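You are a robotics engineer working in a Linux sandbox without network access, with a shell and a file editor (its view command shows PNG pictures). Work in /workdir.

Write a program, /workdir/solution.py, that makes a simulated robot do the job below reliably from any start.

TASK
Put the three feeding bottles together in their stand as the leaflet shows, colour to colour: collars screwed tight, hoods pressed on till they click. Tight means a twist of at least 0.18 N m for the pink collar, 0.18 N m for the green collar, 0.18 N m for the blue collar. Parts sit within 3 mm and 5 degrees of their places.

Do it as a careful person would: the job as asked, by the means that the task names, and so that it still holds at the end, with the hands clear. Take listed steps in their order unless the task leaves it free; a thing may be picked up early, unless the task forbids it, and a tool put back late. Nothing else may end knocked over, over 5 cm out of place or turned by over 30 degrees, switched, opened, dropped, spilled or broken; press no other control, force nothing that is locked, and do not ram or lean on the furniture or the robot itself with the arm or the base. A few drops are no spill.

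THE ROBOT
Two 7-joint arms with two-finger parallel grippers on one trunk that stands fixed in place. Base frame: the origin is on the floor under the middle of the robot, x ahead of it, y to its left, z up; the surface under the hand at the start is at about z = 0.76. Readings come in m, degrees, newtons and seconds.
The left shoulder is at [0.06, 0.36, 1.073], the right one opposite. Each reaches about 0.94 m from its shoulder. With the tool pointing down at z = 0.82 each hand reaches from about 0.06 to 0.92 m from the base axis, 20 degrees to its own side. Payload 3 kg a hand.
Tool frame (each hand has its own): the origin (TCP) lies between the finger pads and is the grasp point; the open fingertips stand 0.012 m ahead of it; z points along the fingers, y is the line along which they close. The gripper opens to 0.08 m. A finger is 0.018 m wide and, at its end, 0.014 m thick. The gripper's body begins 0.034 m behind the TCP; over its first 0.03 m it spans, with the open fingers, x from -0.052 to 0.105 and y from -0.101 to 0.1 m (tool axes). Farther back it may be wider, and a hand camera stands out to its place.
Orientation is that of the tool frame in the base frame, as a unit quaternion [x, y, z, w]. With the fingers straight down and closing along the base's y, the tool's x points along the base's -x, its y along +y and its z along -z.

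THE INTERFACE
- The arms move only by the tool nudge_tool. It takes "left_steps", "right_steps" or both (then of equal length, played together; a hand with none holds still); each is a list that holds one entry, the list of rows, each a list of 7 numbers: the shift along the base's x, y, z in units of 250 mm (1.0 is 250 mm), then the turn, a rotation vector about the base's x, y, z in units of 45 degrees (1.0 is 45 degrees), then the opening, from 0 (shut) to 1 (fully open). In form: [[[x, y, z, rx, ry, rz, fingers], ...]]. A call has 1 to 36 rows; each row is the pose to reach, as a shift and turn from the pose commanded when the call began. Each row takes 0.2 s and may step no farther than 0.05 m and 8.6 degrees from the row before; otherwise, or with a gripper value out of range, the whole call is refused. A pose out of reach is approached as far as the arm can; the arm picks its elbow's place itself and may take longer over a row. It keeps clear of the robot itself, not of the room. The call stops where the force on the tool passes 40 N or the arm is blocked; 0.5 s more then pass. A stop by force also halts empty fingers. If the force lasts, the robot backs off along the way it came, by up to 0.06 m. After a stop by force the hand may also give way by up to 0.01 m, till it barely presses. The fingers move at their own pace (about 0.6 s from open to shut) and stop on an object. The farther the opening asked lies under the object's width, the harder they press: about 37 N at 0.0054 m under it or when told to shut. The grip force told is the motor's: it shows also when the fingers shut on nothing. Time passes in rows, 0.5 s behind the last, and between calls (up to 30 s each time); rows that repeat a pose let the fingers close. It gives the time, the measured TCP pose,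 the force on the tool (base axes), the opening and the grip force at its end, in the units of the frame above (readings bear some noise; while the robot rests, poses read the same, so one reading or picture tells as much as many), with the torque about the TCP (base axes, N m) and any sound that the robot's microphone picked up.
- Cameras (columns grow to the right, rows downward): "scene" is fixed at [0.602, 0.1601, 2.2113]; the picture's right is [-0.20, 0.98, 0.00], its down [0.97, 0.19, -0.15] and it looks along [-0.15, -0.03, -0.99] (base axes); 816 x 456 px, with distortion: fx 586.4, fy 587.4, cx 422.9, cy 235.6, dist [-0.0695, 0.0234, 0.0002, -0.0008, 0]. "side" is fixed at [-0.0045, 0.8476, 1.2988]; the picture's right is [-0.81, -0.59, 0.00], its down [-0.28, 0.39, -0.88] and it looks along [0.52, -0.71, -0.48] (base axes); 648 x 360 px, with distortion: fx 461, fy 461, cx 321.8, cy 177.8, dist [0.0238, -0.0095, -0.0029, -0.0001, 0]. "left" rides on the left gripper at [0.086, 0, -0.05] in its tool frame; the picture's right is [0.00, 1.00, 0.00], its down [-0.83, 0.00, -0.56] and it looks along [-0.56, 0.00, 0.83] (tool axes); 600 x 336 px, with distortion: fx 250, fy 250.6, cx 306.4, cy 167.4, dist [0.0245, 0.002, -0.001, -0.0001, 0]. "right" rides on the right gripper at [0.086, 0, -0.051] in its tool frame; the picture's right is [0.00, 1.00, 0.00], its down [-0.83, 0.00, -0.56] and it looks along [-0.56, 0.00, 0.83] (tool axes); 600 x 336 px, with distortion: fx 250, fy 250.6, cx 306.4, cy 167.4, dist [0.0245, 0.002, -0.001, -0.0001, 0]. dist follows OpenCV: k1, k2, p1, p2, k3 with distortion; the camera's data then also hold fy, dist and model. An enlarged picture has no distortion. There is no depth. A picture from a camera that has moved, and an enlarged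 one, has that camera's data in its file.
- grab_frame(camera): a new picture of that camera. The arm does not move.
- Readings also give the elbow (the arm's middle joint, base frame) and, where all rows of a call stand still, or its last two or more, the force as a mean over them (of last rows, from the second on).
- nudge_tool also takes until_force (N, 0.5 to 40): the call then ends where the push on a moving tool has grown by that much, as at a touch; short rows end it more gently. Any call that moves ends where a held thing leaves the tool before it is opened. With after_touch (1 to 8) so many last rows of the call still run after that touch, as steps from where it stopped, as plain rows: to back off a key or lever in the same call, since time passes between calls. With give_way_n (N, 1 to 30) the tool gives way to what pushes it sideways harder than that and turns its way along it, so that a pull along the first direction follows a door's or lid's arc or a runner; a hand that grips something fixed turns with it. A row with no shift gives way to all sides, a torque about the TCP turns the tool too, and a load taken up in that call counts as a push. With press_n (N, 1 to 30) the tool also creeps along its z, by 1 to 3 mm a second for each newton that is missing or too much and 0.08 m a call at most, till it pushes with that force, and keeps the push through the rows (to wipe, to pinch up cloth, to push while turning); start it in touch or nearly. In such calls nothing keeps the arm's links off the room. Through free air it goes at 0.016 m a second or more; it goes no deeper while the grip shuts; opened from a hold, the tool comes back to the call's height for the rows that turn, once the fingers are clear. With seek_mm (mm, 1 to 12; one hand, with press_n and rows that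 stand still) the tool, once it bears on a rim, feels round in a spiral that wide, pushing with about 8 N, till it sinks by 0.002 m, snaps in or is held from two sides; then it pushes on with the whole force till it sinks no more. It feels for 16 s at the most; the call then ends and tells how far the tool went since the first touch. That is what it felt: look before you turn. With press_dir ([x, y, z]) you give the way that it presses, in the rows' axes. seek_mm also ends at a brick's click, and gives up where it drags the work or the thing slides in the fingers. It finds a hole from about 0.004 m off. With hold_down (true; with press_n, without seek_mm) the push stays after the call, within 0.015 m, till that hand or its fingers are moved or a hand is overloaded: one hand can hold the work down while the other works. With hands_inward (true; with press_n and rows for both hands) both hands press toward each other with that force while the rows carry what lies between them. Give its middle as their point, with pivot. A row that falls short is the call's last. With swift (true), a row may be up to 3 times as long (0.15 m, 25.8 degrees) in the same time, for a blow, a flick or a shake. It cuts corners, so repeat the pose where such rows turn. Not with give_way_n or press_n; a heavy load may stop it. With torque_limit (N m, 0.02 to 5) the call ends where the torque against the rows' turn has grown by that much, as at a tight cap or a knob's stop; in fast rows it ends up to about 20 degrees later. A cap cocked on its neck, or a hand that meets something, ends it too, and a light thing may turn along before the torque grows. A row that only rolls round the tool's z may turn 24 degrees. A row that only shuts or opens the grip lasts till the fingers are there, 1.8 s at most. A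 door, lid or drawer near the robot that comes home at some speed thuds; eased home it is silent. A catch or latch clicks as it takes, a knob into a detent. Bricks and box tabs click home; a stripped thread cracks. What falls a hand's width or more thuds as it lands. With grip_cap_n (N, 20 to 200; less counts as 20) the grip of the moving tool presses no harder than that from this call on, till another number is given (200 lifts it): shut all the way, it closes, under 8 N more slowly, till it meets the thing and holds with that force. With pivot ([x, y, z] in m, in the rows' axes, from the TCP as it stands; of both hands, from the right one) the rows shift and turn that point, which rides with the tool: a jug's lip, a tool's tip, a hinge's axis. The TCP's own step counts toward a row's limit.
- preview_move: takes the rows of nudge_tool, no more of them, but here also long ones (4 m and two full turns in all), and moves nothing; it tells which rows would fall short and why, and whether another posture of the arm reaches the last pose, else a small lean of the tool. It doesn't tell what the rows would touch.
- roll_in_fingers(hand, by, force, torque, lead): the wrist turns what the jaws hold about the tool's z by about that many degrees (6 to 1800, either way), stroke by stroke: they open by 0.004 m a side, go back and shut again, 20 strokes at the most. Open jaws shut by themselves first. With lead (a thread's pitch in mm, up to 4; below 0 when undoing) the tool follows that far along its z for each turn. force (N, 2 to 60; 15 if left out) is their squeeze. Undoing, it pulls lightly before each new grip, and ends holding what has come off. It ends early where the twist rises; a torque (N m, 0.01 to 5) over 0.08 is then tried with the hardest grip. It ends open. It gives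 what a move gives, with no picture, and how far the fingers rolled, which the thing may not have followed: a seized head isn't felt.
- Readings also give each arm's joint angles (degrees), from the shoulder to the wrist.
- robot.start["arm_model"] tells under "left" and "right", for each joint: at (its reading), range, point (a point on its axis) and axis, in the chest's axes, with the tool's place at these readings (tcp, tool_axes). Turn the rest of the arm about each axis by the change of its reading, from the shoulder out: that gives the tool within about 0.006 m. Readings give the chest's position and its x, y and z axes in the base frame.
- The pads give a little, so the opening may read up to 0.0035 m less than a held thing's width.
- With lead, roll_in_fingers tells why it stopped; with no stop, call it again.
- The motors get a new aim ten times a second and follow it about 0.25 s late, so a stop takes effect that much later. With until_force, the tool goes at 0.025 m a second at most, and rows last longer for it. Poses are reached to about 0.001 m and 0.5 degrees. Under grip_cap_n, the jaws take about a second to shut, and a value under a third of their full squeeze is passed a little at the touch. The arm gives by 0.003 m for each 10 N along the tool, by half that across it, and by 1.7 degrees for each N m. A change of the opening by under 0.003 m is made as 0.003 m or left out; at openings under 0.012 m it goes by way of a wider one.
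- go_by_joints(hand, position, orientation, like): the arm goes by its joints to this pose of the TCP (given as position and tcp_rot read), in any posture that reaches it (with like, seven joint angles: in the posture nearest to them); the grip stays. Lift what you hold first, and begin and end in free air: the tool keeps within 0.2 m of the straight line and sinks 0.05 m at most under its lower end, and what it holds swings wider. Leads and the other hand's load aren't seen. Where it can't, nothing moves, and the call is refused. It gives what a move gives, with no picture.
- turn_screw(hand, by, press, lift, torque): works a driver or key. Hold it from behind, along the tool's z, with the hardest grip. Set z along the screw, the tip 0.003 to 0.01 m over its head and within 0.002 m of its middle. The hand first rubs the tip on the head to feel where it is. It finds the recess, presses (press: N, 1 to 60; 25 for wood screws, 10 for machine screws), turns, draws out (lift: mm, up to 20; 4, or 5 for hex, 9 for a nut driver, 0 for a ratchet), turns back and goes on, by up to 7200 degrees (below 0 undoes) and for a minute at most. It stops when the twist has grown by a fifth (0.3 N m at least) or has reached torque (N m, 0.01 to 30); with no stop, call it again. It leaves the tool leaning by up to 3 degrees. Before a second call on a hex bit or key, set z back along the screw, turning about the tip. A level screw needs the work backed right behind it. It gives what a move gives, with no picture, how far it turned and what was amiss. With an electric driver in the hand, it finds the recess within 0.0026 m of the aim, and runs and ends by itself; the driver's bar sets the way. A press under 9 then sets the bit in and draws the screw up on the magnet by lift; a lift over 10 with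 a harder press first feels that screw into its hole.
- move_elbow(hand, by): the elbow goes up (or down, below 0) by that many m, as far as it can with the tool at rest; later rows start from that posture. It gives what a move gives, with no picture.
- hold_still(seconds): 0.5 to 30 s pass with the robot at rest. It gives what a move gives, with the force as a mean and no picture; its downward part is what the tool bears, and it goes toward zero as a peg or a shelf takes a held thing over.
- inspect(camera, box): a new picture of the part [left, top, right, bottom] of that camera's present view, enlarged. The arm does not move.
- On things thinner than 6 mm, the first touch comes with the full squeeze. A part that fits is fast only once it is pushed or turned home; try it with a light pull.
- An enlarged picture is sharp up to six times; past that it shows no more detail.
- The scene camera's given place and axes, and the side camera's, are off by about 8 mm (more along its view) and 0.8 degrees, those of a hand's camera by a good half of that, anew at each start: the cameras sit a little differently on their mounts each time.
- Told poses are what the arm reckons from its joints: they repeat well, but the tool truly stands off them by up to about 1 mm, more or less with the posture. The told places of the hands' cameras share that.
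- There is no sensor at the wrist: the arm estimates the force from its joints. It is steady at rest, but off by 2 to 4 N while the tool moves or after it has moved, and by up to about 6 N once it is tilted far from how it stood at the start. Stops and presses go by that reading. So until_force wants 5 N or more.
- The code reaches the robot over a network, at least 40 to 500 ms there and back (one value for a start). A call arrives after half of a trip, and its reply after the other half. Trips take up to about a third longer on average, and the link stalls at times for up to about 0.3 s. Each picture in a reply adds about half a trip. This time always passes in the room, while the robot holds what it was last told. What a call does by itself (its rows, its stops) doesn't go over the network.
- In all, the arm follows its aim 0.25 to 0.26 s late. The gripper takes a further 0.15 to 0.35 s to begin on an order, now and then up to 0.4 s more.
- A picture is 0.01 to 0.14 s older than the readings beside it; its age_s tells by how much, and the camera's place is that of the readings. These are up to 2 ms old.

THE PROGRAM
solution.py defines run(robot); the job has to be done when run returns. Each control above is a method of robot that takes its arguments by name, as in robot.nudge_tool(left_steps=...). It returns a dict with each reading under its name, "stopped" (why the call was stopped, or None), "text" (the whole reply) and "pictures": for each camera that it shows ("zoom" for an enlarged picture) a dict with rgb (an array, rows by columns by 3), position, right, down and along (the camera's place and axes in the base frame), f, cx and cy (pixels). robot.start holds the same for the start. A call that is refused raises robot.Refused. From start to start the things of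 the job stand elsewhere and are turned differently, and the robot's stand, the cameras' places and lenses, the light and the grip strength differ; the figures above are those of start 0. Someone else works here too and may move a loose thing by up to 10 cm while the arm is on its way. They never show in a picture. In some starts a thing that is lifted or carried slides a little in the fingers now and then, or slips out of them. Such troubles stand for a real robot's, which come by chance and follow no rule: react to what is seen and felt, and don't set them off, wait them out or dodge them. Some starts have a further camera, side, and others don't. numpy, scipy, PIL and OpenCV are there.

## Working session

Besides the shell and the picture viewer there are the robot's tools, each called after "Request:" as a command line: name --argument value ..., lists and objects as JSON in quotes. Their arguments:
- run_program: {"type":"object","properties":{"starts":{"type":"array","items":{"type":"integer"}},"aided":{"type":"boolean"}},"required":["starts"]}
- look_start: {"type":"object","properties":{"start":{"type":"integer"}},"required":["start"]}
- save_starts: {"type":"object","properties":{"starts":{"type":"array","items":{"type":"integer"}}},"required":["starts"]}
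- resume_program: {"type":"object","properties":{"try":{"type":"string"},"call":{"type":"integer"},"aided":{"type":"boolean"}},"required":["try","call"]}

Start 0 reads:
clock: 0.0
left_position: [0.5037, 0.1375, 1.005]
left_tcp_rot: [0.003, 1.0, 0.0, 0.002]
left_contact_force: [0.0, 0.0, 0.0]
left_wrist_torque: [0.0, 0.0, 0.0]
left_gripper_width: 0.08
left_grasp_force: 0.1
left_joint angles: [20.8, -4.1, 5.8, 133.9, 0.4, 50.0, 26.1]
left_elbow: [0.1131, 0.3309, 1.3938]
right_position: [0.4922, -0.2542, 1.0133]
right_tcp_rot: [0.001, 1.0, 0.0, 0.001]
right_contact_force: [0.0, 0.0, 0.0]
right_wrist_torque: [0.0, 0.0, 0.0]
right_gripper_width: 0.08
right_grasp_force: 0.0
right_joint angles: [6.9, -13.4, 6.8, 142.6, 2.0, 50.7, 12.3]
right_elbow: [0.0651, -0.3501, 1.399]
chest position: [0.0002, 0.0001, 1.0729]
chest axes: [[1.0, -0.0004, 0.0], [0.0004, 1.0, 0.0], [0.0, 0.0, 1.0]]
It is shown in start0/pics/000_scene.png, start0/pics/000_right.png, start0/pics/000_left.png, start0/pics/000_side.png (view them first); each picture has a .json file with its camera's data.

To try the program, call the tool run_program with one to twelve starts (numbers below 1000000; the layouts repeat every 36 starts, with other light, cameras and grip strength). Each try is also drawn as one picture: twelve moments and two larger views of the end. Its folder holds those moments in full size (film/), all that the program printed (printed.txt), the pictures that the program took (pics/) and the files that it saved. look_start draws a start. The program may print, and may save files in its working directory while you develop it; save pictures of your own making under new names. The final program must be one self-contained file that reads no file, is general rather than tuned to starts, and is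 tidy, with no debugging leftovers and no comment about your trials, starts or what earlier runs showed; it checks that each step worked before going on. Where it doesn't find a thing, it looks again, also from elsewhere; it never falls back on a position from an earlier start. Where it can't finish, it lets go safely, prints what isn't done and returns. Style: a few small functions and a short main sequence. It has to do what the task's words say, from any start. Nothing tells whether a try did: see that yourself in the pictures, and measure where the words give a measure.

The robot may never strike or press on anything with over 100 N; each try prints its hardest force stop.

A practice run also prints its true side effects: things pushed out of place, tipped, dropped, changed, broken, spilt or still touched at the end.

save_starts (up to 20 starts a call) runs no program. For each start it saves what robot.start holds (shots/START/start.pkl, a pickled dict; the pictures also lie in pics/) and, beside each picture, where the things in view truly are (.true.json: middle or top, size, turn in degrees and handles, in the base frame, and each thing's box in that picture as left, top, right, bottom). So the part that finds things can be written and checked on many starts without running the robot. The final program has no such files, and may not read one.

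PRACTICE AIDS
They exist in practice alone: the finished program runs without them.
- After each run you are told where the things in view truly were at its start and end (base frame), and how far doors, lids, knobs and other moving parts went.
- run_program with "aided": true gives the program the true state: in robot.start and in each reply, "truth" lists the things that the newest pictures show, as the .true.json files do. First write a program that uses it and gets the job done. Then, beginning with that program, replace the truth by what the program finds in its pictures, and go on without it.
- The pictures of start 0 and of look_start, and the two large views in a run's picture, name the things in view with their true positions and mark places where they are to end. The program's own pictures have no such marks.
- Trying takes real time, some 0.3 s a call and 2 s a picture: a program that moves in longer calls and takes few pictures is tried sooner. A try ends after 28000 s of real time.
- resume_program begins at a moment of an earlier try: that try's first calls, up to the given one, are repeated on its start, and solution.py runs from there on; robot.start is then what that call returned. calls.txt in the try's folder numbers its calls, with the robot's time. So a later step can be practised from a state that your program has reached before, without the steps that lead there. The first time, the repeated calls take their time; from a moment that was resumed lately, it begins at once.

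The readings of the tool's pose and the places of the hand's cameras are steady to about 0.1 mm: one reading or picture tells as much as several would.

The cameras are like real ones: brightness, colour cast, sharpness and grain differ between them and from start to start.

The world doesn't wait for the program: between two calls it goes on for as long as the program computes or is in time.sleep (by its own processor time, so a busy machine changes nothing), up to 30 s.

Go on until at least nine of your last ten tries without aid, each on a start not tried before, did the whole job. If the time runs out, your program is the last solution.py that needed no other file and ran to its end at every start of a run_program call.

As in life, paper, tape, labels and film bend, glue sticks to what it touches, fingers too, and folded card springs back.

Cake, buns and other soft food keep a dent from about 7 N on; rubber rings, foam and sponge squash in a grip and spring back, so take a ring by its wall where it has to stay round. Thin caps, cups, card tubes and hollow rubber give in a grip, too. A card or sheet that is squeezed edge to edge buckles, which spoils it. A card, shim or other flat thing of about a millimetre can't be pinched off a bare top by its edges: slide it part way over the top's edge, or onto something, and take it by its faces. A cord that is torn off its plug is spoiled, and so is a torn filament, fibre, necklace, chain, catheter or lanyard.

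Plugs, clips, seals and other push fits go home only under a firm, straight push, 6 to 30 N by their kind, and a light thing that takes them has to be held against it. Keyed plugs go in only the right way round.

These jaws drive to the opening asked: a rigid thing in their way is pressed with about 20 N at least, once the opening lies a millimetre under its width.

```bash
cd /workdir; ls -laR . | head -60; for f in start0/pics/*.json; do echo $f; cat $f; echo; done; nproc; free -g; python3 -c "import cv2,scipy,numpy;print(cv2.__version__,scipy.__version__,numpy.__version__)"
```

```text
.:
total 16
drwxr-xr-x  4 agent agent 4096 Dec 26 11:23 .
drwxr-xr-x 22 root  root  4096 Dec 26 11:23 ..
drwxr-xr-x  2 agent agent 4096 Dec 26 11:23 pics
drwxr-xr-x  3 agent agent 4096 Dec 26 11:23 start0

./pics:
total 8
drwxr-xr-x 2 agent agent 4096 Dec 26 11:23 .
drwxr-xr-x 4 agent agent 4096 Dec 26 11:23 ..

./start0:
total 12
drwxr-xr-x 3 agent agent 4096 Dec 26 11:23 .
drwxr-xr-x 4 agent agent 4096 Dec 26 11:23 ..
drwxr-xr-x 2 agent agent 4096 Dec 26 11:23 pics

./start0/pics:
total 1472
drwxr-xr-x 2 agent agent   4096 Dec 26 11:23 .
drwxr-xr-x 3 agent agent   4096 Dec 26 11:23 ..
-rw-r--r-- 1 agent agent    270 Jan  1  1970 000_left.json
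-rw-r--r-- 1 agent agent 303331 Jan  1  1970 000_left.png
-rw-r--r-- 1 agent agent    275 Jan  1  1970 000_right.json
-rw-r--r-- 1 agent agent 255943 Jan  1  1970 000_right.png
-rw-r--r-- 1 agent agent    272 Jan  1  1970 000_scene.json
-rw-r--r-- 1 agent agent 547023 Jan  1  1970 000_scene.png
-rw-r--r-- 1 agent agent    279 Jan  1  1970 000_side.json
-rw-r--r-- 1 agent agent 367755 Jan  1  1970 000_side.png
start0/pics/000_left.json
{"position": [0.4179, 0.1382, 1.0547], "right": [0.0045, 1.0, 0.0], "down": [0.8247, -0.0037, 0.5655], "along": [0.5655, -0.0025, -0.8247], "f": 250.0, "cx": 306.4, "cy": 167.4, "fy": 250.6, "dist": [0.0245, 0.002, -0.001, -0.0001, 0], "model": "radial", "age_s": 0.035}
start0/pics/000_right.json
{"position": [0.4067, -0.2546, 1.0629], "right": [0.0012, 1.0, -0.0003], "down": [0.8259, -0.0008, 0.5638], "along": [0.5638, -0.0009, -0.8259], "f": 250.0, "cx": 306.4, "cy": 167.4, "fy": 250.6, "dist": [0.0245, 0.002, -0.001, -0.0001, 0], "model": "radial", "age_s": 0.022}
start0/pics/000_scene.json
{"position": [0.602, 0.1601, 2.2113], "right": [-0.1962, 0.9806, 0.0], "down": [0.969, 0.1939, -0.153], "along": [-0.1501, -0.03, -0.9882], "f": 586.4, "cx": 422.9, "cy": 235.6, "fy": 587.4, "dist": [-0.0695, 0.0234, 0.0002, -0.0008, 0], "model": "radial", "age_s": 0.057}
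start0/pics/000_side.json
{"position": [-0.0045, 0.8476, 1.2988], "right": [-0.8079, -0.5894, 0.0], "down": [-0.2831, 0.388, -0.8771], "along": [0.5169, -0.7086, -0.4803], "f": 461.0, "cx": 321.8, "cy": 177.8, "fy": 461.0, "dist": [0.0238, -0.0095, -0.0029, -0.0001, 0], "model": "radial", "age_s": 0.057}
2
               total        used        free      shared  buff/cache   available
Mem:               3           0           3           0           0           3
Swap:              0           0           0
4.12.0 1.16.1 2.3.5
```

View /workdir/start0/pics/000_scene.png

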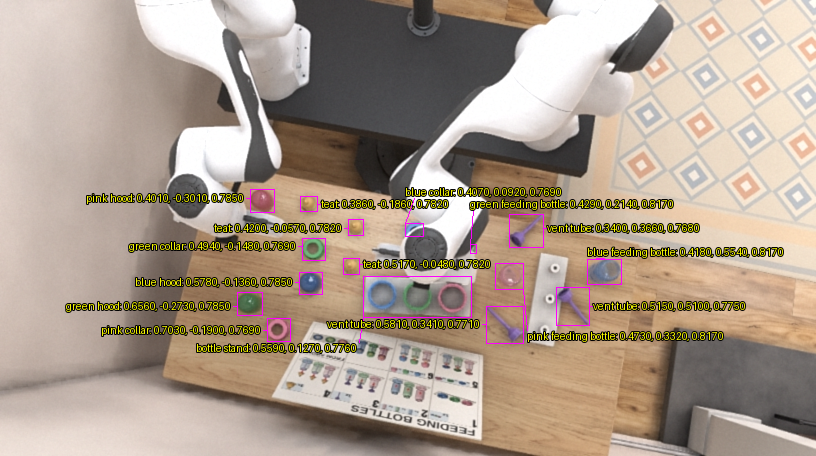

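View /workdir/start0/pics/000_right.png

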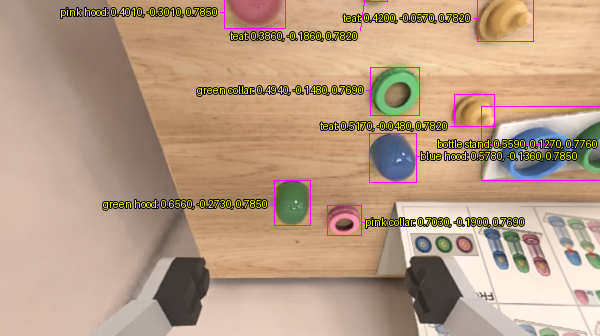

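View /workdir/start0/pics/000_left.png

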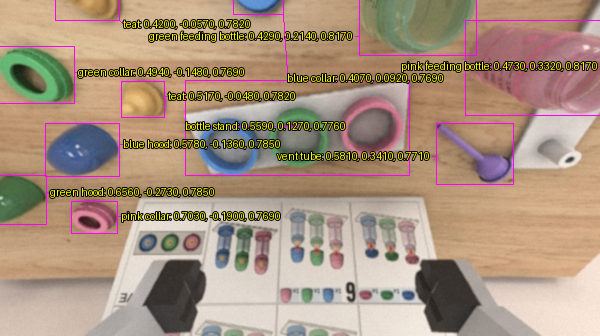

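View /workdir/start0/pics/000_side.png

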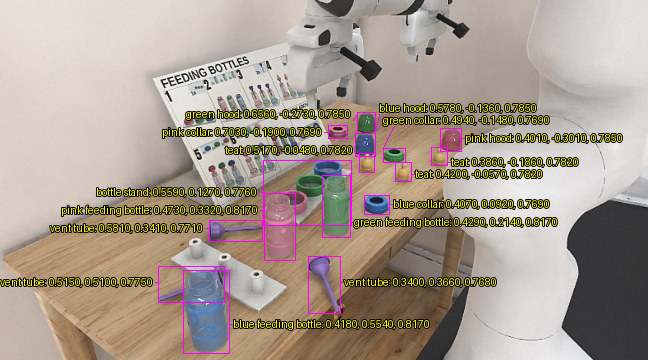

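Request:
save_starts --starts '[0,1,2,3,4,5,6,7,8,9,10,11,12,13,14,15,16,17,18,19]'

```text
shots/0: start.pkl, pics/000_scene.true.json, pics/000_right.true.json, pics/000_left.true.json, pics/000_side.true.json
shots/1: start.pkl, pics/000_scene.true.json, pics/000_right.true.json, pics/000_left.true.json, pics/000_side.true.json
shots/2: start.pkl, pics/000_scene.true.json, pics/000_right.true.json, pics/000_left.true.json, pics/000_side.true.json
shots/3: start.pkl, pics/000_scene.true.json, pics/000_right.true.json, pics/000_left.true.json, pics/000_side.true.json
shots/4: start.pkl, pics/000_scene.true.json, pics/000_right.true.json, pics/000_left.true.json, pics/000_side.true.json
shots/5: start.pkl, pics/000_scene.true.json, pics/000_right.true.json, pics/000_left.true.json, pics/000_side.true.json
shots/6: start.pkl, pics/000_scene.true.json, pics/000_right.true.json, pics/000_left.true.json, pics/000_side.true.json
shots/7: start.pkl, pics/000_scene.true.json, pics/000_right.true.json, pics/000_left.true.json, pics/000_side.true.json
shots/8: start.pkl, pics/000_scene.true.json, pics/000_right.true.json, pics/000_left.true.json, pics/000_side.true.json
shots/9: start.pkl, pics/000_scene.true.json, pics/000_right.true.json, pics/000_left.true.json, pics/000_side.true.json
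shots/10: start.pkl, pics/000_scene.true.json, pics/000_right.true.json, pics/000_left.true.json, pics/000_side.true.json
shots/11: start.pkl, pics/000_scene.true.json, pics/000_right.true.json, pics/000_left.true.json, pics/000_side.true.json
shots/12: start.pkl, pics/000_scene.true.json, pics/000_right.true.json, pics/000_left.true.json, pics/000_side.true.json
shots/13: start.pkl, pics/000_scene.true.json, pics/000_right.true.json, pics/000_left.true.json, pics/000_side.true.json
shots/14: start.pkl, pics/000_scene.true.json, pics/000_right.true.json, pics/000_left.true.json, pics/000_side.true.json
shots/15: start.pkl, pics/000_scene.true.json, pics/000_right.true.json, pics/000_left.true.json, pics/000_side.true.json
shots/16: start.pkl, pics/000_scene.true.json, pics/000_right.true.json, pics/000_left.true.json, pics/000_side.true.json
shots/17: start.pkl, pics/000_scene.true.json, pics/000_right.true.json, pics/000_left.true.json, pics/000_side.true.json
shots/18: start.pkl, pics/000_scene.true.json, pics/000_right.true.json, pics/000_left.true.json, pics/000_side.true.json
shots/19: start.pkl, pics/000_scene.true.json, pics/000_right.true.json, pics/000_left.true.json, pics/000_side.true.json
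```

Request:
look_start --start 1

```text
clock: 0.0
left_position: [0.6042, 0.2682, 1.0942]
left_tcp_rot: [0.0, 1.0, 0.0, 0.0]
left_contact_force: [0.0, 0.0, 0.0]
left_wrist_torque: [0.0, 0.0, 0.0]
left_gripper_width: 0.08
left_grasp_force: 0.0
left_joint angles: [7.3, -0.3, 2.3, 115.4, 0.0, 64.9, 9.5]
left_elbow: [0.14, 0.3459, 1.3891]
right_position: [0.6083, -0.2469, 1.0158]
right_tcp_rot: [0.0, 1.0, 0.0, 0.0]
right_contact_force: [0.0, 0.0, 0.0]
right_wrist_torque: [0.0, 0.0, 0.0]
right_gripper_width: 0.08
right_grasp_force: 0.0
right_joint angles: [7.1, 5.4, 4.7, 120.2, -0.5, 54.4, 12.0]
right_elbow: [0.17, -0.3401, 1.3799]
chest position: [-0.0001, -0.0, 1.073]
chest axes: [[1.0, -0.0004, 0.0], [0.0004, 1.0, 0.0], [0.0, 0.0, 1.0]]
pictures: runs/002_start1/pics/000_scene.png, runs/002_start1/pics/000_right.png, runs/002_start1/pics/000_left.png, runs/002_start1/pics/000_side.png
```

```bash
cd /workdir; ls shots/0 shots/0/pics; cat shots/0/pics/000_scene.true.json; python3 -c "
import pickle
d=pickle.load(open('shots/0/start.pkl','rb'))
for k,v in d.items():
    if k=='pictures':
        for c,p in v.items(): print(c,{a:(b if a!='rgb' else b.shape) for a,b in p.items()})
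    else: print(k,repr(v))
"
```

```text
shots/0:
pics
start.pkl

shots/0/pics:
000_left.json
000_left.png
000_left.true.json
000_right.json
000_right.png
000_right.true.json
000_scene.json
000_scene.png
000_scene.true.json
000_side.json
000_side.png
000_side.true.json
{"time_s": 0.0, "things": [{"name": "bottle stand", "centre": [0.559, 0.127, 0.776], "size": [0.26, 0.088, 0.032], "yaw": -82.0, "tilt": 0, "foot_top_z": [0.76, 0.792], "box": [363, 276, 471, 317]}, {"name": "pink feeding bottle", "centre": [0.473, 0.332, 0.817], "size": [0.054, 0.054, 0.114], "yaw": 20.0, "tilt": 0, "foot_top_z": [0.76, 0.874], "box": [495, 263, 523, 289]}, {"name": "vent tube", "centre": [0.515, 0.51, 0.775], "size": [0.04, 0.038, 0.102], "yaw": -39.0, "tilt": 77, "foot_top_z": [0.745, 0.805], "box": [556, 287, 589, 325]}, {"name": "teat", "centre": [0.42, -0.057, 0.782], "size": [0.04, 0.04, 0.044], "yaw": 159.0, "tilt": 0, "foot_top_z": [0.76, 0.804], "box": [348, 219, 363, 235]}, {"name": "green feeding bottle", "centre": [0.429, 0.214, 0.817], "size": [0.054, 0.054, 0.114], "yaw": -25.0, "tilt": 0, "foot_top_z": [0.76, 0.874], "box": [470, 244, 476, 253]}, {"name": "vent tube", "centre": [0.34, 0.366, 0.768], "size": [0.04, 0.038, 0.102], "yaw": -126.0, "tilt": 78, "foot_top_z": [0.739, 0.797], "box": [509, 214, 543, 247]}, {"name": "teat", "centre": [0.386, -0.186, 0.782], "size": [0.04, 0.04, 0.044], "yaw": 40.0, "tilt": 0, "foot_top_z": [0.76, 0.804], "box": [300, 196, 317, 211]}, {"name": "blue feeding bottle", "centre": [0.418, 0.554, 0.817], "size": [0.054, 0.054, 0.114], "yaw": 87.0, "tilt": 0, "foot_top_z": [0.76, 0.874], "box": [587, 259, 621, 284]}, {"name": "vent tube", "centre": [0.581, 0.341, 0.771], "size": [0.04, 0.038, 0.102], "yaw": 146.0, "tilt": 81, "foot_top_z":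 [0.745, 0.798], "box": [486, 306, 523, 343]}, {"name": "teat", "centre": [0.517, -0.048, 0.782], "size": [0.04, 0.04, 0.044], "yaw": 172.0, "tilt": 0, "foot_top_z": [0.76, 0.804], "box": [343, 258, 359, 274]}, {"name": "pink collar", "centre": [0.703, -0.19, 0.769], "size": [0.054, 0.054, 0.019], "yaw": 179.0, "tilt": 0, "foot_top_z": [0.76, 0.779], "box": [267, 318, 290, 341]}, {"name": "pink hood", "centre": [0.401, -0.301, 0.785], "size": [0.054, 0.053, 0.05], "yaw": 138.0, "tilt": 0, "foot_top_z": [0.76, 0.809], "box": [250, 189, 274, 212]}, {"name": "green collar", "centre": [0.494, -0.148, 0.769], "size": [0.054, 0.054, 0.019], "yaw": -9.0, "tilt": 0, "foot_top_z": [0.76, 0.779], "box": [302, 238, 325, 260]}, {"name": "green hood", "centre": [0.656, -0.273, 0.785], "size": [0.054, 0.053, 0.05], "yaw": 33.0, "tilt": 0, "foot_top_z": [0.76, 0.809], "box": [237, 292, 262, 315]}, {"name": "blue collar", "centre": [0.407, 0.092, 0.769], "size": [0.054, 0.054, 0.019], "yaw": -75.0, "tilt": 0, "foot_top_z": [0.76, 0.779], "box": [405, 223, 423, 236]}, {"name": "blue hood", "centre": [0.578, -0.136, 0.785], "size": [0.054, 0.053, 0.05], "yaw": -48.0, "tilt": 0, "foot_top_z": [0.76, 0.809], "box": [299, 272, 322, 294]}]}stopped None
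text 'clock: 0.0\nleft_position: [0.5037, 0.1375, 1.005]\nleft_tcp_rot: [0.003, 1.0, 0.0, 0.002]\nleft_contact_force: [0.0, 0.0, 0.0]\nleft_wrist_torque: [0.0, 0.0, 0.0]\nleft_gripper_width: 0.08\nleft_grasp_force: 0.1\nleft_joint angles: [20.8, -4.1, 5.8, 133.9, 0.4, 50.0, 26.1]\nleft_elbow: [0.1131, 0.3309, 1.3938]\nright_position: [0.4922, -0.2542, 1.0133]\nright_tcp_rot: [0.001, 1.0, 0.0, 0.001]\nright_contact_force: [0.0, 0.0, 0.0]\nright_wrist_torque: [0.0, 0.0, 0.0]\nright_gripper_width: 0.08\nright_grasp_force: 0.0\nright_joint angles: [6.9, -13.4, 6.8, 142.6, 2.0, 50.7, 12.3]\nright_elbow: [0.0651, -0.3501, 1.399]\nchest position: [0.0002, 0.0001, 1.0729]\nchest axes: [[1.0, -0.0004, 0.0], [0.0004, 1.0, 0.0], [0.0, 0.0, 1.0]]'
clock 0.0
left_position [0.5037, 0.1375, 1.005]
left_tcp_rot [0.003, 1.0, 0.0, 0.002]
left_contact_force [0.0, 0.0, 0.0]
left_wrist_torque [0.0, 0.0, 0.0]
left_gripper_width 0.08
left_grasp_force 0.1
left_joint angles [20.8, -4.1, 5.8, 133.9, 0.4, 50.0, 26.1]
left_elbow [0.1131, 0.3309, 1.3938]
right_position [0.4922, -0.2542, 1.0133]
right_tcp_rot [0.001, 1.0, 0.0, 0.001]
right_contact_force [0.0, 0.0, 0.0]
right_wrist_torque [0.0, 0.0, 0.0]
right_gripper_width 0.08
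right_grasp_force 0.0
right_joint angles [6.9, -13.4, 6.8, 142.6, 2.0, 50.7, 12.3]
right_elbow [0.0651, -0.3501, 1.399]
chest position [0.0002, 0.0001, 1.0729]
chest axes [[1.0, -0.0004, 0.0], [0.0004, 1.0, 0.0], [0.0, 0.0, 1.0]]
scene {'position': array([0.602 , 0.1601, 2.2113]), 'right': array([-0.1962,  0.9806,  0.    ]), 'down': array([ 0.969 ,  0.1939, -0.153 ]), 'along': array([-0.1501, -0.03  , -0.9882]), 'f': 586.4, 'cx': 422.9, 'cy': 235.6, 'fy': 587.4, 'dist': array([-0.0695,  0.0234,  0.0002, -0.0008,  0.    ]), 'model': 'radial', 'age_s': 0.057, 'rgb': (456, 816, 3)}
right {'position': array([ 0.4067, -0.2546,  1.0629]), 'right': array([ 1.2e-03,  1.0e+00, -3.0e-04]), 'down': array([ 8.259e-01, -8.000e-04,  5.638e-01]), 'along': array([ 0.5638, -0.0009, -0.8259]), 'f': 250.0, 'cx': 306.4, 'cy': 167.4, 'fy': 250.6, 'dist': array([ 0.0245,  0.002 , -0.001 , -0.0001,  0.    ]), 'model': 'radial', 'age_s': 0.022, 'rgb': (336, 600, 3)}
left {'position': array([0.4179, 0.1382, 1.0547]), 'right': array([0.0045, 1.    , 0.    ]), 'down': array([ 0.8247, -0.0037,  0.5655]), 'along': array([ 0.5655, -0.0025, -0.8247]), 'f': 250.0, 'cx': 306.4, 'cy': 167.4, 'fy': 250.6, 'dist': array([ 0.0245,  0.002 , -0.001 , -0.0001,  0.    ]), 'model': 'radial', 'age_s': 0.035, 'rgb': (336, 600, 3)}
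side {'position': array([-0.0045,  0.8476,  1.2988]), 'right': array([-0.8079, -0.5894,  0.    ]), 'down': array([-0.2831,  0.388 , -0.8771]), 'along': array([ 0.5169, -0.7086, -0.4803]), 'f': 461.0, 'cx': 321.8, 'cy': 177.8, 'fy': 461.0, 'dist': array([ 0.0238, -0.0095, -0.0029, -0.0001,  0.    ]), 'model': 'radial', 'age_s': 0.057, 'rgb': (360, 648, 3)}
arm_model {'left': {'at': [20.82, -4.11, 5.76, 133.91, 0.43, 50.03, 26.05], 'range': [[-164.0, 164.0], [-99.0, 99.0], [-164.0, 164.0], [6.0, 174.0], [-164.0, 164.0], [-33.0, 179.0], [-209.0, 119.0]], 'point': [[0.06, 0.36, 0.0], [0.06, 0.36, 0.0], [0.0388, 0.3681, 0.3152], [0.1124, 0.3312, 0.3211], [0.424, 0.1769, 0.1385], [0.424, 0.1769, 0.1385], [0.5033, 0.1379, 0.0318]], 'axis': [[0.0, 0.0, -1.0], [0.3554, 0.9347, 0.0], [0.0671, -0.0255, -0.9974], [0.4472, 0.8944, 0.0072], [-0.689, 0.3394, 0.6403], [0.4429, 0.8966, 0.0014], [-0.0031, -0.0001, 1.0]], 'slides': [False, False, False, False, False, False, False], 'tcp': [0.5036, 0.1379, -0.0682], 'tool_axes': [[-1.0, 0.0041, -0.0031], [0.0041, 1.0, 0.0001], [0.0031, 0.0001, -1.0]]}, 'right': {'at': [6.88, -13.39, 6.8, 142.59, 2.01, 50.67, 12.29], 'range': [[-164.0, 164.0], [-99.0, 99.0], [-164.0, 164.0], [6.0, 174.0], [-164.0, 164.0], [-33.0, 179.0], [-209.0, 119.0]], 'point': [[0.06, -0.36, 0.0], [0.06, -0.36, 0.0], [-0.0127, -0.3688, 0.3074], [0.0653, -0.3495, 0.3264], [0.4062, -0.2727, 0.1472], [0.4062, -0.2727, 0.1472], [0.4923, -0.2541, 0.0402]], 'axis': [[0.0, 0.0, 1.0], [-0.1199, 0.9928, 0.0], [-0.2299, -0.0278, 0.9728], [-0.2334, 0.972, -0.0274], [0.7566, 0.1638, -0.633], [-0.2118, 0.9773, -0.0002], [0.0011, 0.0, -1.0]], 'slides': [False, False, False, False, False, False, False], 'tcp': [0.4924, -0.2541, -0.0598], 'tool_axes': [[-1.0, 0.001, -0.0011], [0.001, 1.0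, 0.0], [0.0011, 0.0, -1.0]]}}
```

View /workdir/runs/002_start1/pics/000_scene.png

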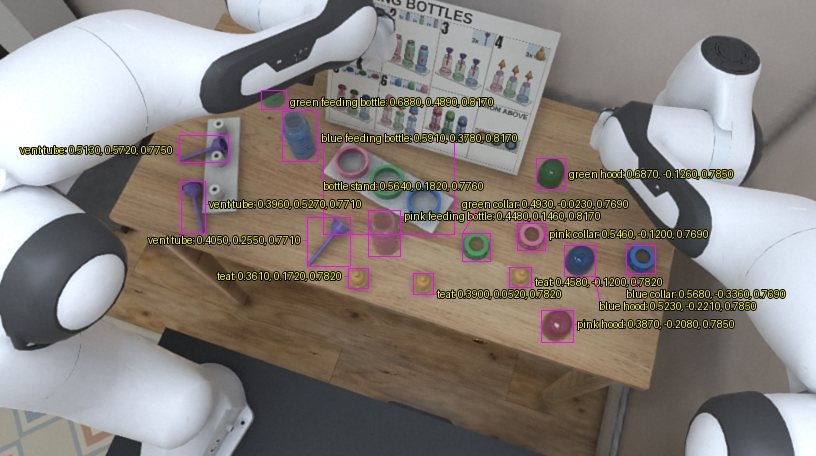

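View /workdir/runs/002_start1/pics/000_side.png

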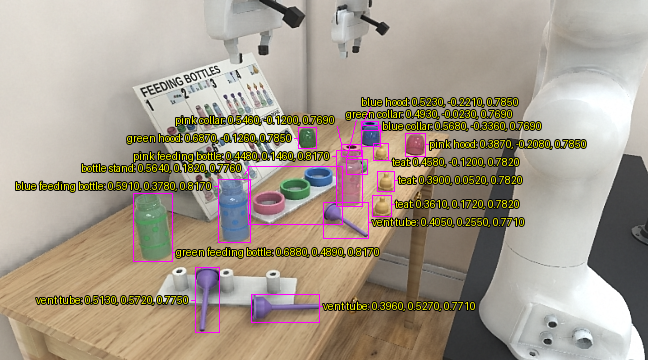

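Request:
save_starts --starts '[20,21,22,23,24,25,26,27,28,29,30,31,32,33,34,35]'

```text
shots/20: start.pkl, pics/000_scene.true.json, pics/000_right.true.json, pics/000_left.true.json, pics/000_side.true.json
shots/21: start.pkl, pics/000_scene.true.json, pics/000_right.true.json, pics/000_left.true.json, pics/000_side.true.json
shots/22: start.pkl, pics/000_scene.true.json, pics/000_right.true.json, pics/000_left.true.json, pics/000_side.true.json
shots/23: start.pkl, pics/000_scene.true.json, pics/000_right.true.json, pics/000_left.true.json, pics/000_side.true.json
shots/24: start.pkl, pics/000_scene.true.json, pics/000_right.true.json, pics/000_left.true.json, pics/000_side.true.json
shots/25: start.pkl, pics/000_scene.true.json, pics/000_right.true.json, pics/000_left.true.json, pics/000_side.true.json
shots/26: start.pkl, pics/000_scene.true.json, pics/000_right.true.json, pics/000_left.true.json, pics/000_side.true.json
shots/27: start.pkl, pics/000_scene.true.json, pics/000_right.true.json, pics/000_left.true.json, pics/000_side.true.json
shots/28: start.pkl, pics/000_scene.true.json, pics/000_right.true.json, pics/000_left.true.json, pics/000_side.true.json
shots/29: start.pkl, pics/000_scene.true.json, pics/000_right.true.json, pics/000_left.true.json, pics/000_side.true.json
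shots/30: start.pkl, pics/000_scene.true.json, pics/000_right.true.json, pics/000_left.true.json, pics/000_side.true.json
shots/31: start.pkl, pics/000_scene.true.json, pics/000_right.true.json, pics/000_left.true.json, pics/000_side.true.json
shots/32: start.pkl, pics/000_scene.true.json, pics/000_right.true.json, pics/000_left.true.json, pics/000_side.true.json
shots/33: start.pkl, pics/000_scene.true.json, pics/000_right.true.json, pics/000_left.true.json, pics/000_side.true.json
shots/34: start.pkl, pics/000_scene.true.json, pics/000_right.true.json, pics/000_left.true.json, pics/000_side.true.json
shots/35: start.pkl, pics/000_scene.true.json, pics/000_right.true.json, pics/000_left.true.json, pics/000_side.true.json
```

```bash
cd /workdir; cat > solution.py <<'EOF'
import numpy as np
def run(robot):
    r = robot.inspect(camera="side", box=[140,30,340,210])
    print(r["text"])
    print({k:{a:b for a,b in v.items() if a!='rgb'} for k,v in r["pictures"].items()}, r["pictures"]["zoom"]["rgb"].shape)
    r = robot.inspect(camera="scene", box=[270,310,490,445])
    r = robot.inspect(camera="left", box=[100,190,470,336])
    r = robot.inspect(camera="side", box=[140,200,360,360])
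    r = robot.inspect(camera="side", box=[250,100,470,240])
    r = robot.inspect(camera="left", box=[420,100,600,200])
    r = robot.inspect(camera="right", box=[350,50,510,190])
    r = robot.grab_frame(camera="left")
    print(r["text"])
    print(r.keys())
    r = robot.nudge_tool(left_steps=[[[0,0,0.1,0,0,0,1]]])
    print(r["text"])
    print(r.keys(), r["pictures"].keys())
    print([a for a in dir(robot) if not a.startswith('_')])
EOF
```

```text
(no output)
```

Request:
run_program --starts '[0]'

```text
start 0: the program ran to its end; ended at 3 s after 9 calls; force stops 0; side effects: none; picture: runs/004_start0/film.png
truly, at the start (base frame, m): bottle stand middle [0.559, 0.127, 0.776], turned -82.0 degrees; pink feeding bottle middle [0.473, 0.332, 0.817], turned 20.0 degrees; vent tube middle [0.515, 0.51, 0.775], turned -39.0 degrees; teat middle [0.42, -0.057, 0.782], turned 159.0 degrees; green feeding bottle middle [0.429, 0.214, 0.817], turned -25.0 degrees; vent tube middle [0.34, 0.366, 0.768], turned -126.0 degrees; teat middle [0.386, -0.186, 0.782], turned 40.0 degrees; blue feeding bottle middle [0.418, 0.554, 0.817], turned 87.0 degrees; vent tube middle [0.581, 0.341, 0.771], turned 146.0 degrees; teat middle [0.517, -0.048, 0.782], turned 172.0 degrees; pink collar middle [0.703, -0.19, 0.769], turned 179.0 degrees; pink hood middle [0.401, -0.301, 0.785], turned 138.0 degrees; green collar middle [0.494, -0.148, 0.769], turned -9.0 degrees; green hood middle [0.656, -0.273, 0.785], turned 33.0 degrees; blue collar middle [0.407, 0.092, 0.769], turned -75.0 degrees; blue hood middle [0.578, -0.136, 0.785], turned -48.0 degrees
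truly, at the end (base frame, m): bottle stand middle [0.559, 0.127, 0.776], turned -82.0 degrees; pink feeding bottle middle [0.473, 0.332, 0.817], turned 20.0 degrees; vent tube middle [0.515, 0.51, 0.775], turned -39.0 degrees; teat middle [0.42, -0.057, 0.782], turned 159.0 degrees; green feeding bottle middle [0.429, 0.214, 0.817], turned -25.0 degrees; vent tube middle [0.34, 0.366, 0.768], turned -126.0 degrees; teat middle [0.386, -0.186, 0.782], turned 40.0 degrees; blue feeding bottle middle [0.418, 0.554, 0.817], turned 87.0 degrees; vent tube middle [0.581, 0.341, 0.771], turned 146.0 degrees; teat middle [0.517, -0.048, 0.782], turned 172.0 degrees; pink collar middle [0.703, -0.19, 0.769], turned 179.0 degrees; pink hood middle [0.401, -0.301, 0.785], turned 138.0 degrees; green collar middle [0.494, -0.148, 0.769], turned -9.0 degrees; green hood middle [0.656, -0.273, 0.785], turned 33.0 degrees; blue collar middle [0.407, 0.092, 0.769], turned -75.0 degrees; blue hood middle [0.578, -0.136, 0.785], turned -48.0 degrees
2.00 times; it has an f, cx and cy of its own
{'zoom': {'position': array([-0.0045,  0.8476,  1.2988]), 'right': array([-0.8079, -0.5894,  0.    ]), 'down': array([-0.2831,  0.388 , -0.8771]), 'along': array([ 0.5169, -0.7086, -0.4803]), 'f': 923.4, 'cx': 487.1, 'cy': 294.5, 'age_s': 0.054}} (359, 648, 3)
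taken
dict_keys(['stopped', 'text', 'taken', 'pictures'])
clock: 3.0
left_position: [0.5036, 0.1377, 1.0303]
left_tcp_rot: [0.002, 1.0, 0.0, 0.002]
left_contact_force: [-0.5, -0.1, -1.7]
left_wrist_torque: [-0.06, -0.09, -0.08]
left_gripper_width: 0.08
left_grasp_force: 0.0
left_joint angles: [20.8, -6.2, 5.8, 132.2, 0.7, 53.8, 25.9]
left_elbow: [0.1019, 0.335, 1.396]
right_position: [0.4924, -0.254, 1.0133]
right_tcp_rot: [0.001, 1.0, 0.0, 0.001]
right_contact_force: [0.6, -0.3, 0.2]
right_wrist_torque: [0.01, 0.11, -0.03]
right_gripper_width: 0.08
right_grasp_force: 0.1
right_joint angles: [6.9, -13.4, 6.8, 142.6, 2.0, 50.7, 12.3]
right_elbow: [0.0651, -0.3501, 1.399]
left joints allow a turn about the tool's z of: [230.0, -90.0]
chest position: [0.0003, 0.0001, 1.0729]
chest axes: [[1.0, 0.0, 0.0], [0.0, 1.0, 0.0], [0.0, 0.0, 1.0]]
dict_keys(['stopped', 'text', 'clock', 'left_position', 'left_tcp_rot', 'left_contact_force', 'left_wrist_torque', 'left_gripper_width', 'left_grasp_force', 'left_joint angles', 'left_elbow', 'right_position', 'right_tcp_rot', 'right_contact_force', 'right_wrist_torque', 'right_gripper_width', 'right_grasp_force', 'right_joint angles', 'right_elbow', "left joints allow a turn about the tool's z of", 'chest position', 'chest axes', 'pictures']) dict_keys([])
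['Refused', 'start']
```

```bash
cd /workdir; ls -R runs/004_start0 | head -60; cat runs/004_start0/calls.txt
```

```text
runs/004_start0:
calls.txt
film
film.png
pics
printed.txt
solution.py

runs/004_start0/film:
00_0s.png
01_0s.png
02_0s.png
03_0s.png
04_0s.png
05_0s.png
06_3s.png
07_3s.png
08_3s.png
09_3s.png
10_3s.png
11_3s.png

runs/004_start0/pics:
000_left.json
000_left.png
000_right.json
000_right.png
000_scene.json
000_scene.png
000_side.json
000_side.png
001_zoom.json
001_zoom.png
002_zoom.json
002_zoom.png
003_zoom.json
003_zoom.png
004_zoom.json
004_zoom.png
005_zoom.json
005_zoom.png
006_zoom.json
006_zoom.png
007_zoom.json
007_zoom.png
008_left.json
008_left.png
1 0.1 s inspect
2 0.4 s inspect
3 0.7 s inspect
4 1.0 s inspect
5 1.2 s inspect
6 1.5 s inspect
7 1.8 s inspect
8 2.0 s grab_frame
9 3.0 s nudge_tool
```

View /workdir/runs/004_start0/film.png

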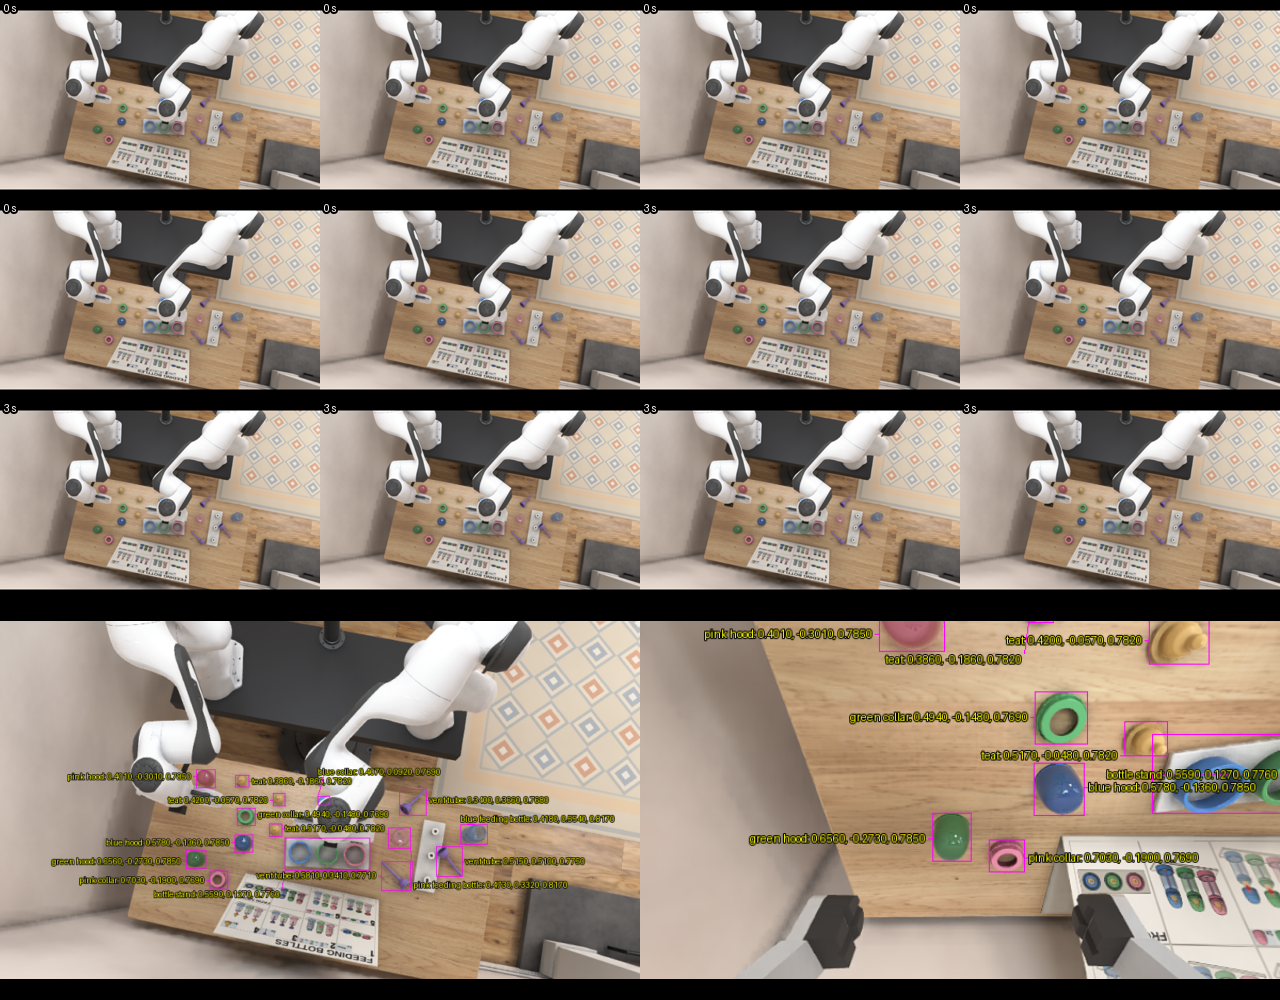

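```bash
cd /workdir; mkdir -p v; python3 -c "
from PIL import Image
Image.open('runs/004_start0/pics/002_zoom.png').rotate(195,resample=Image.BICUBIC,expand=True).resize((1400,1000),Image.LANCZOS).save('v/a.png')
"
```

```text
(no output)
```

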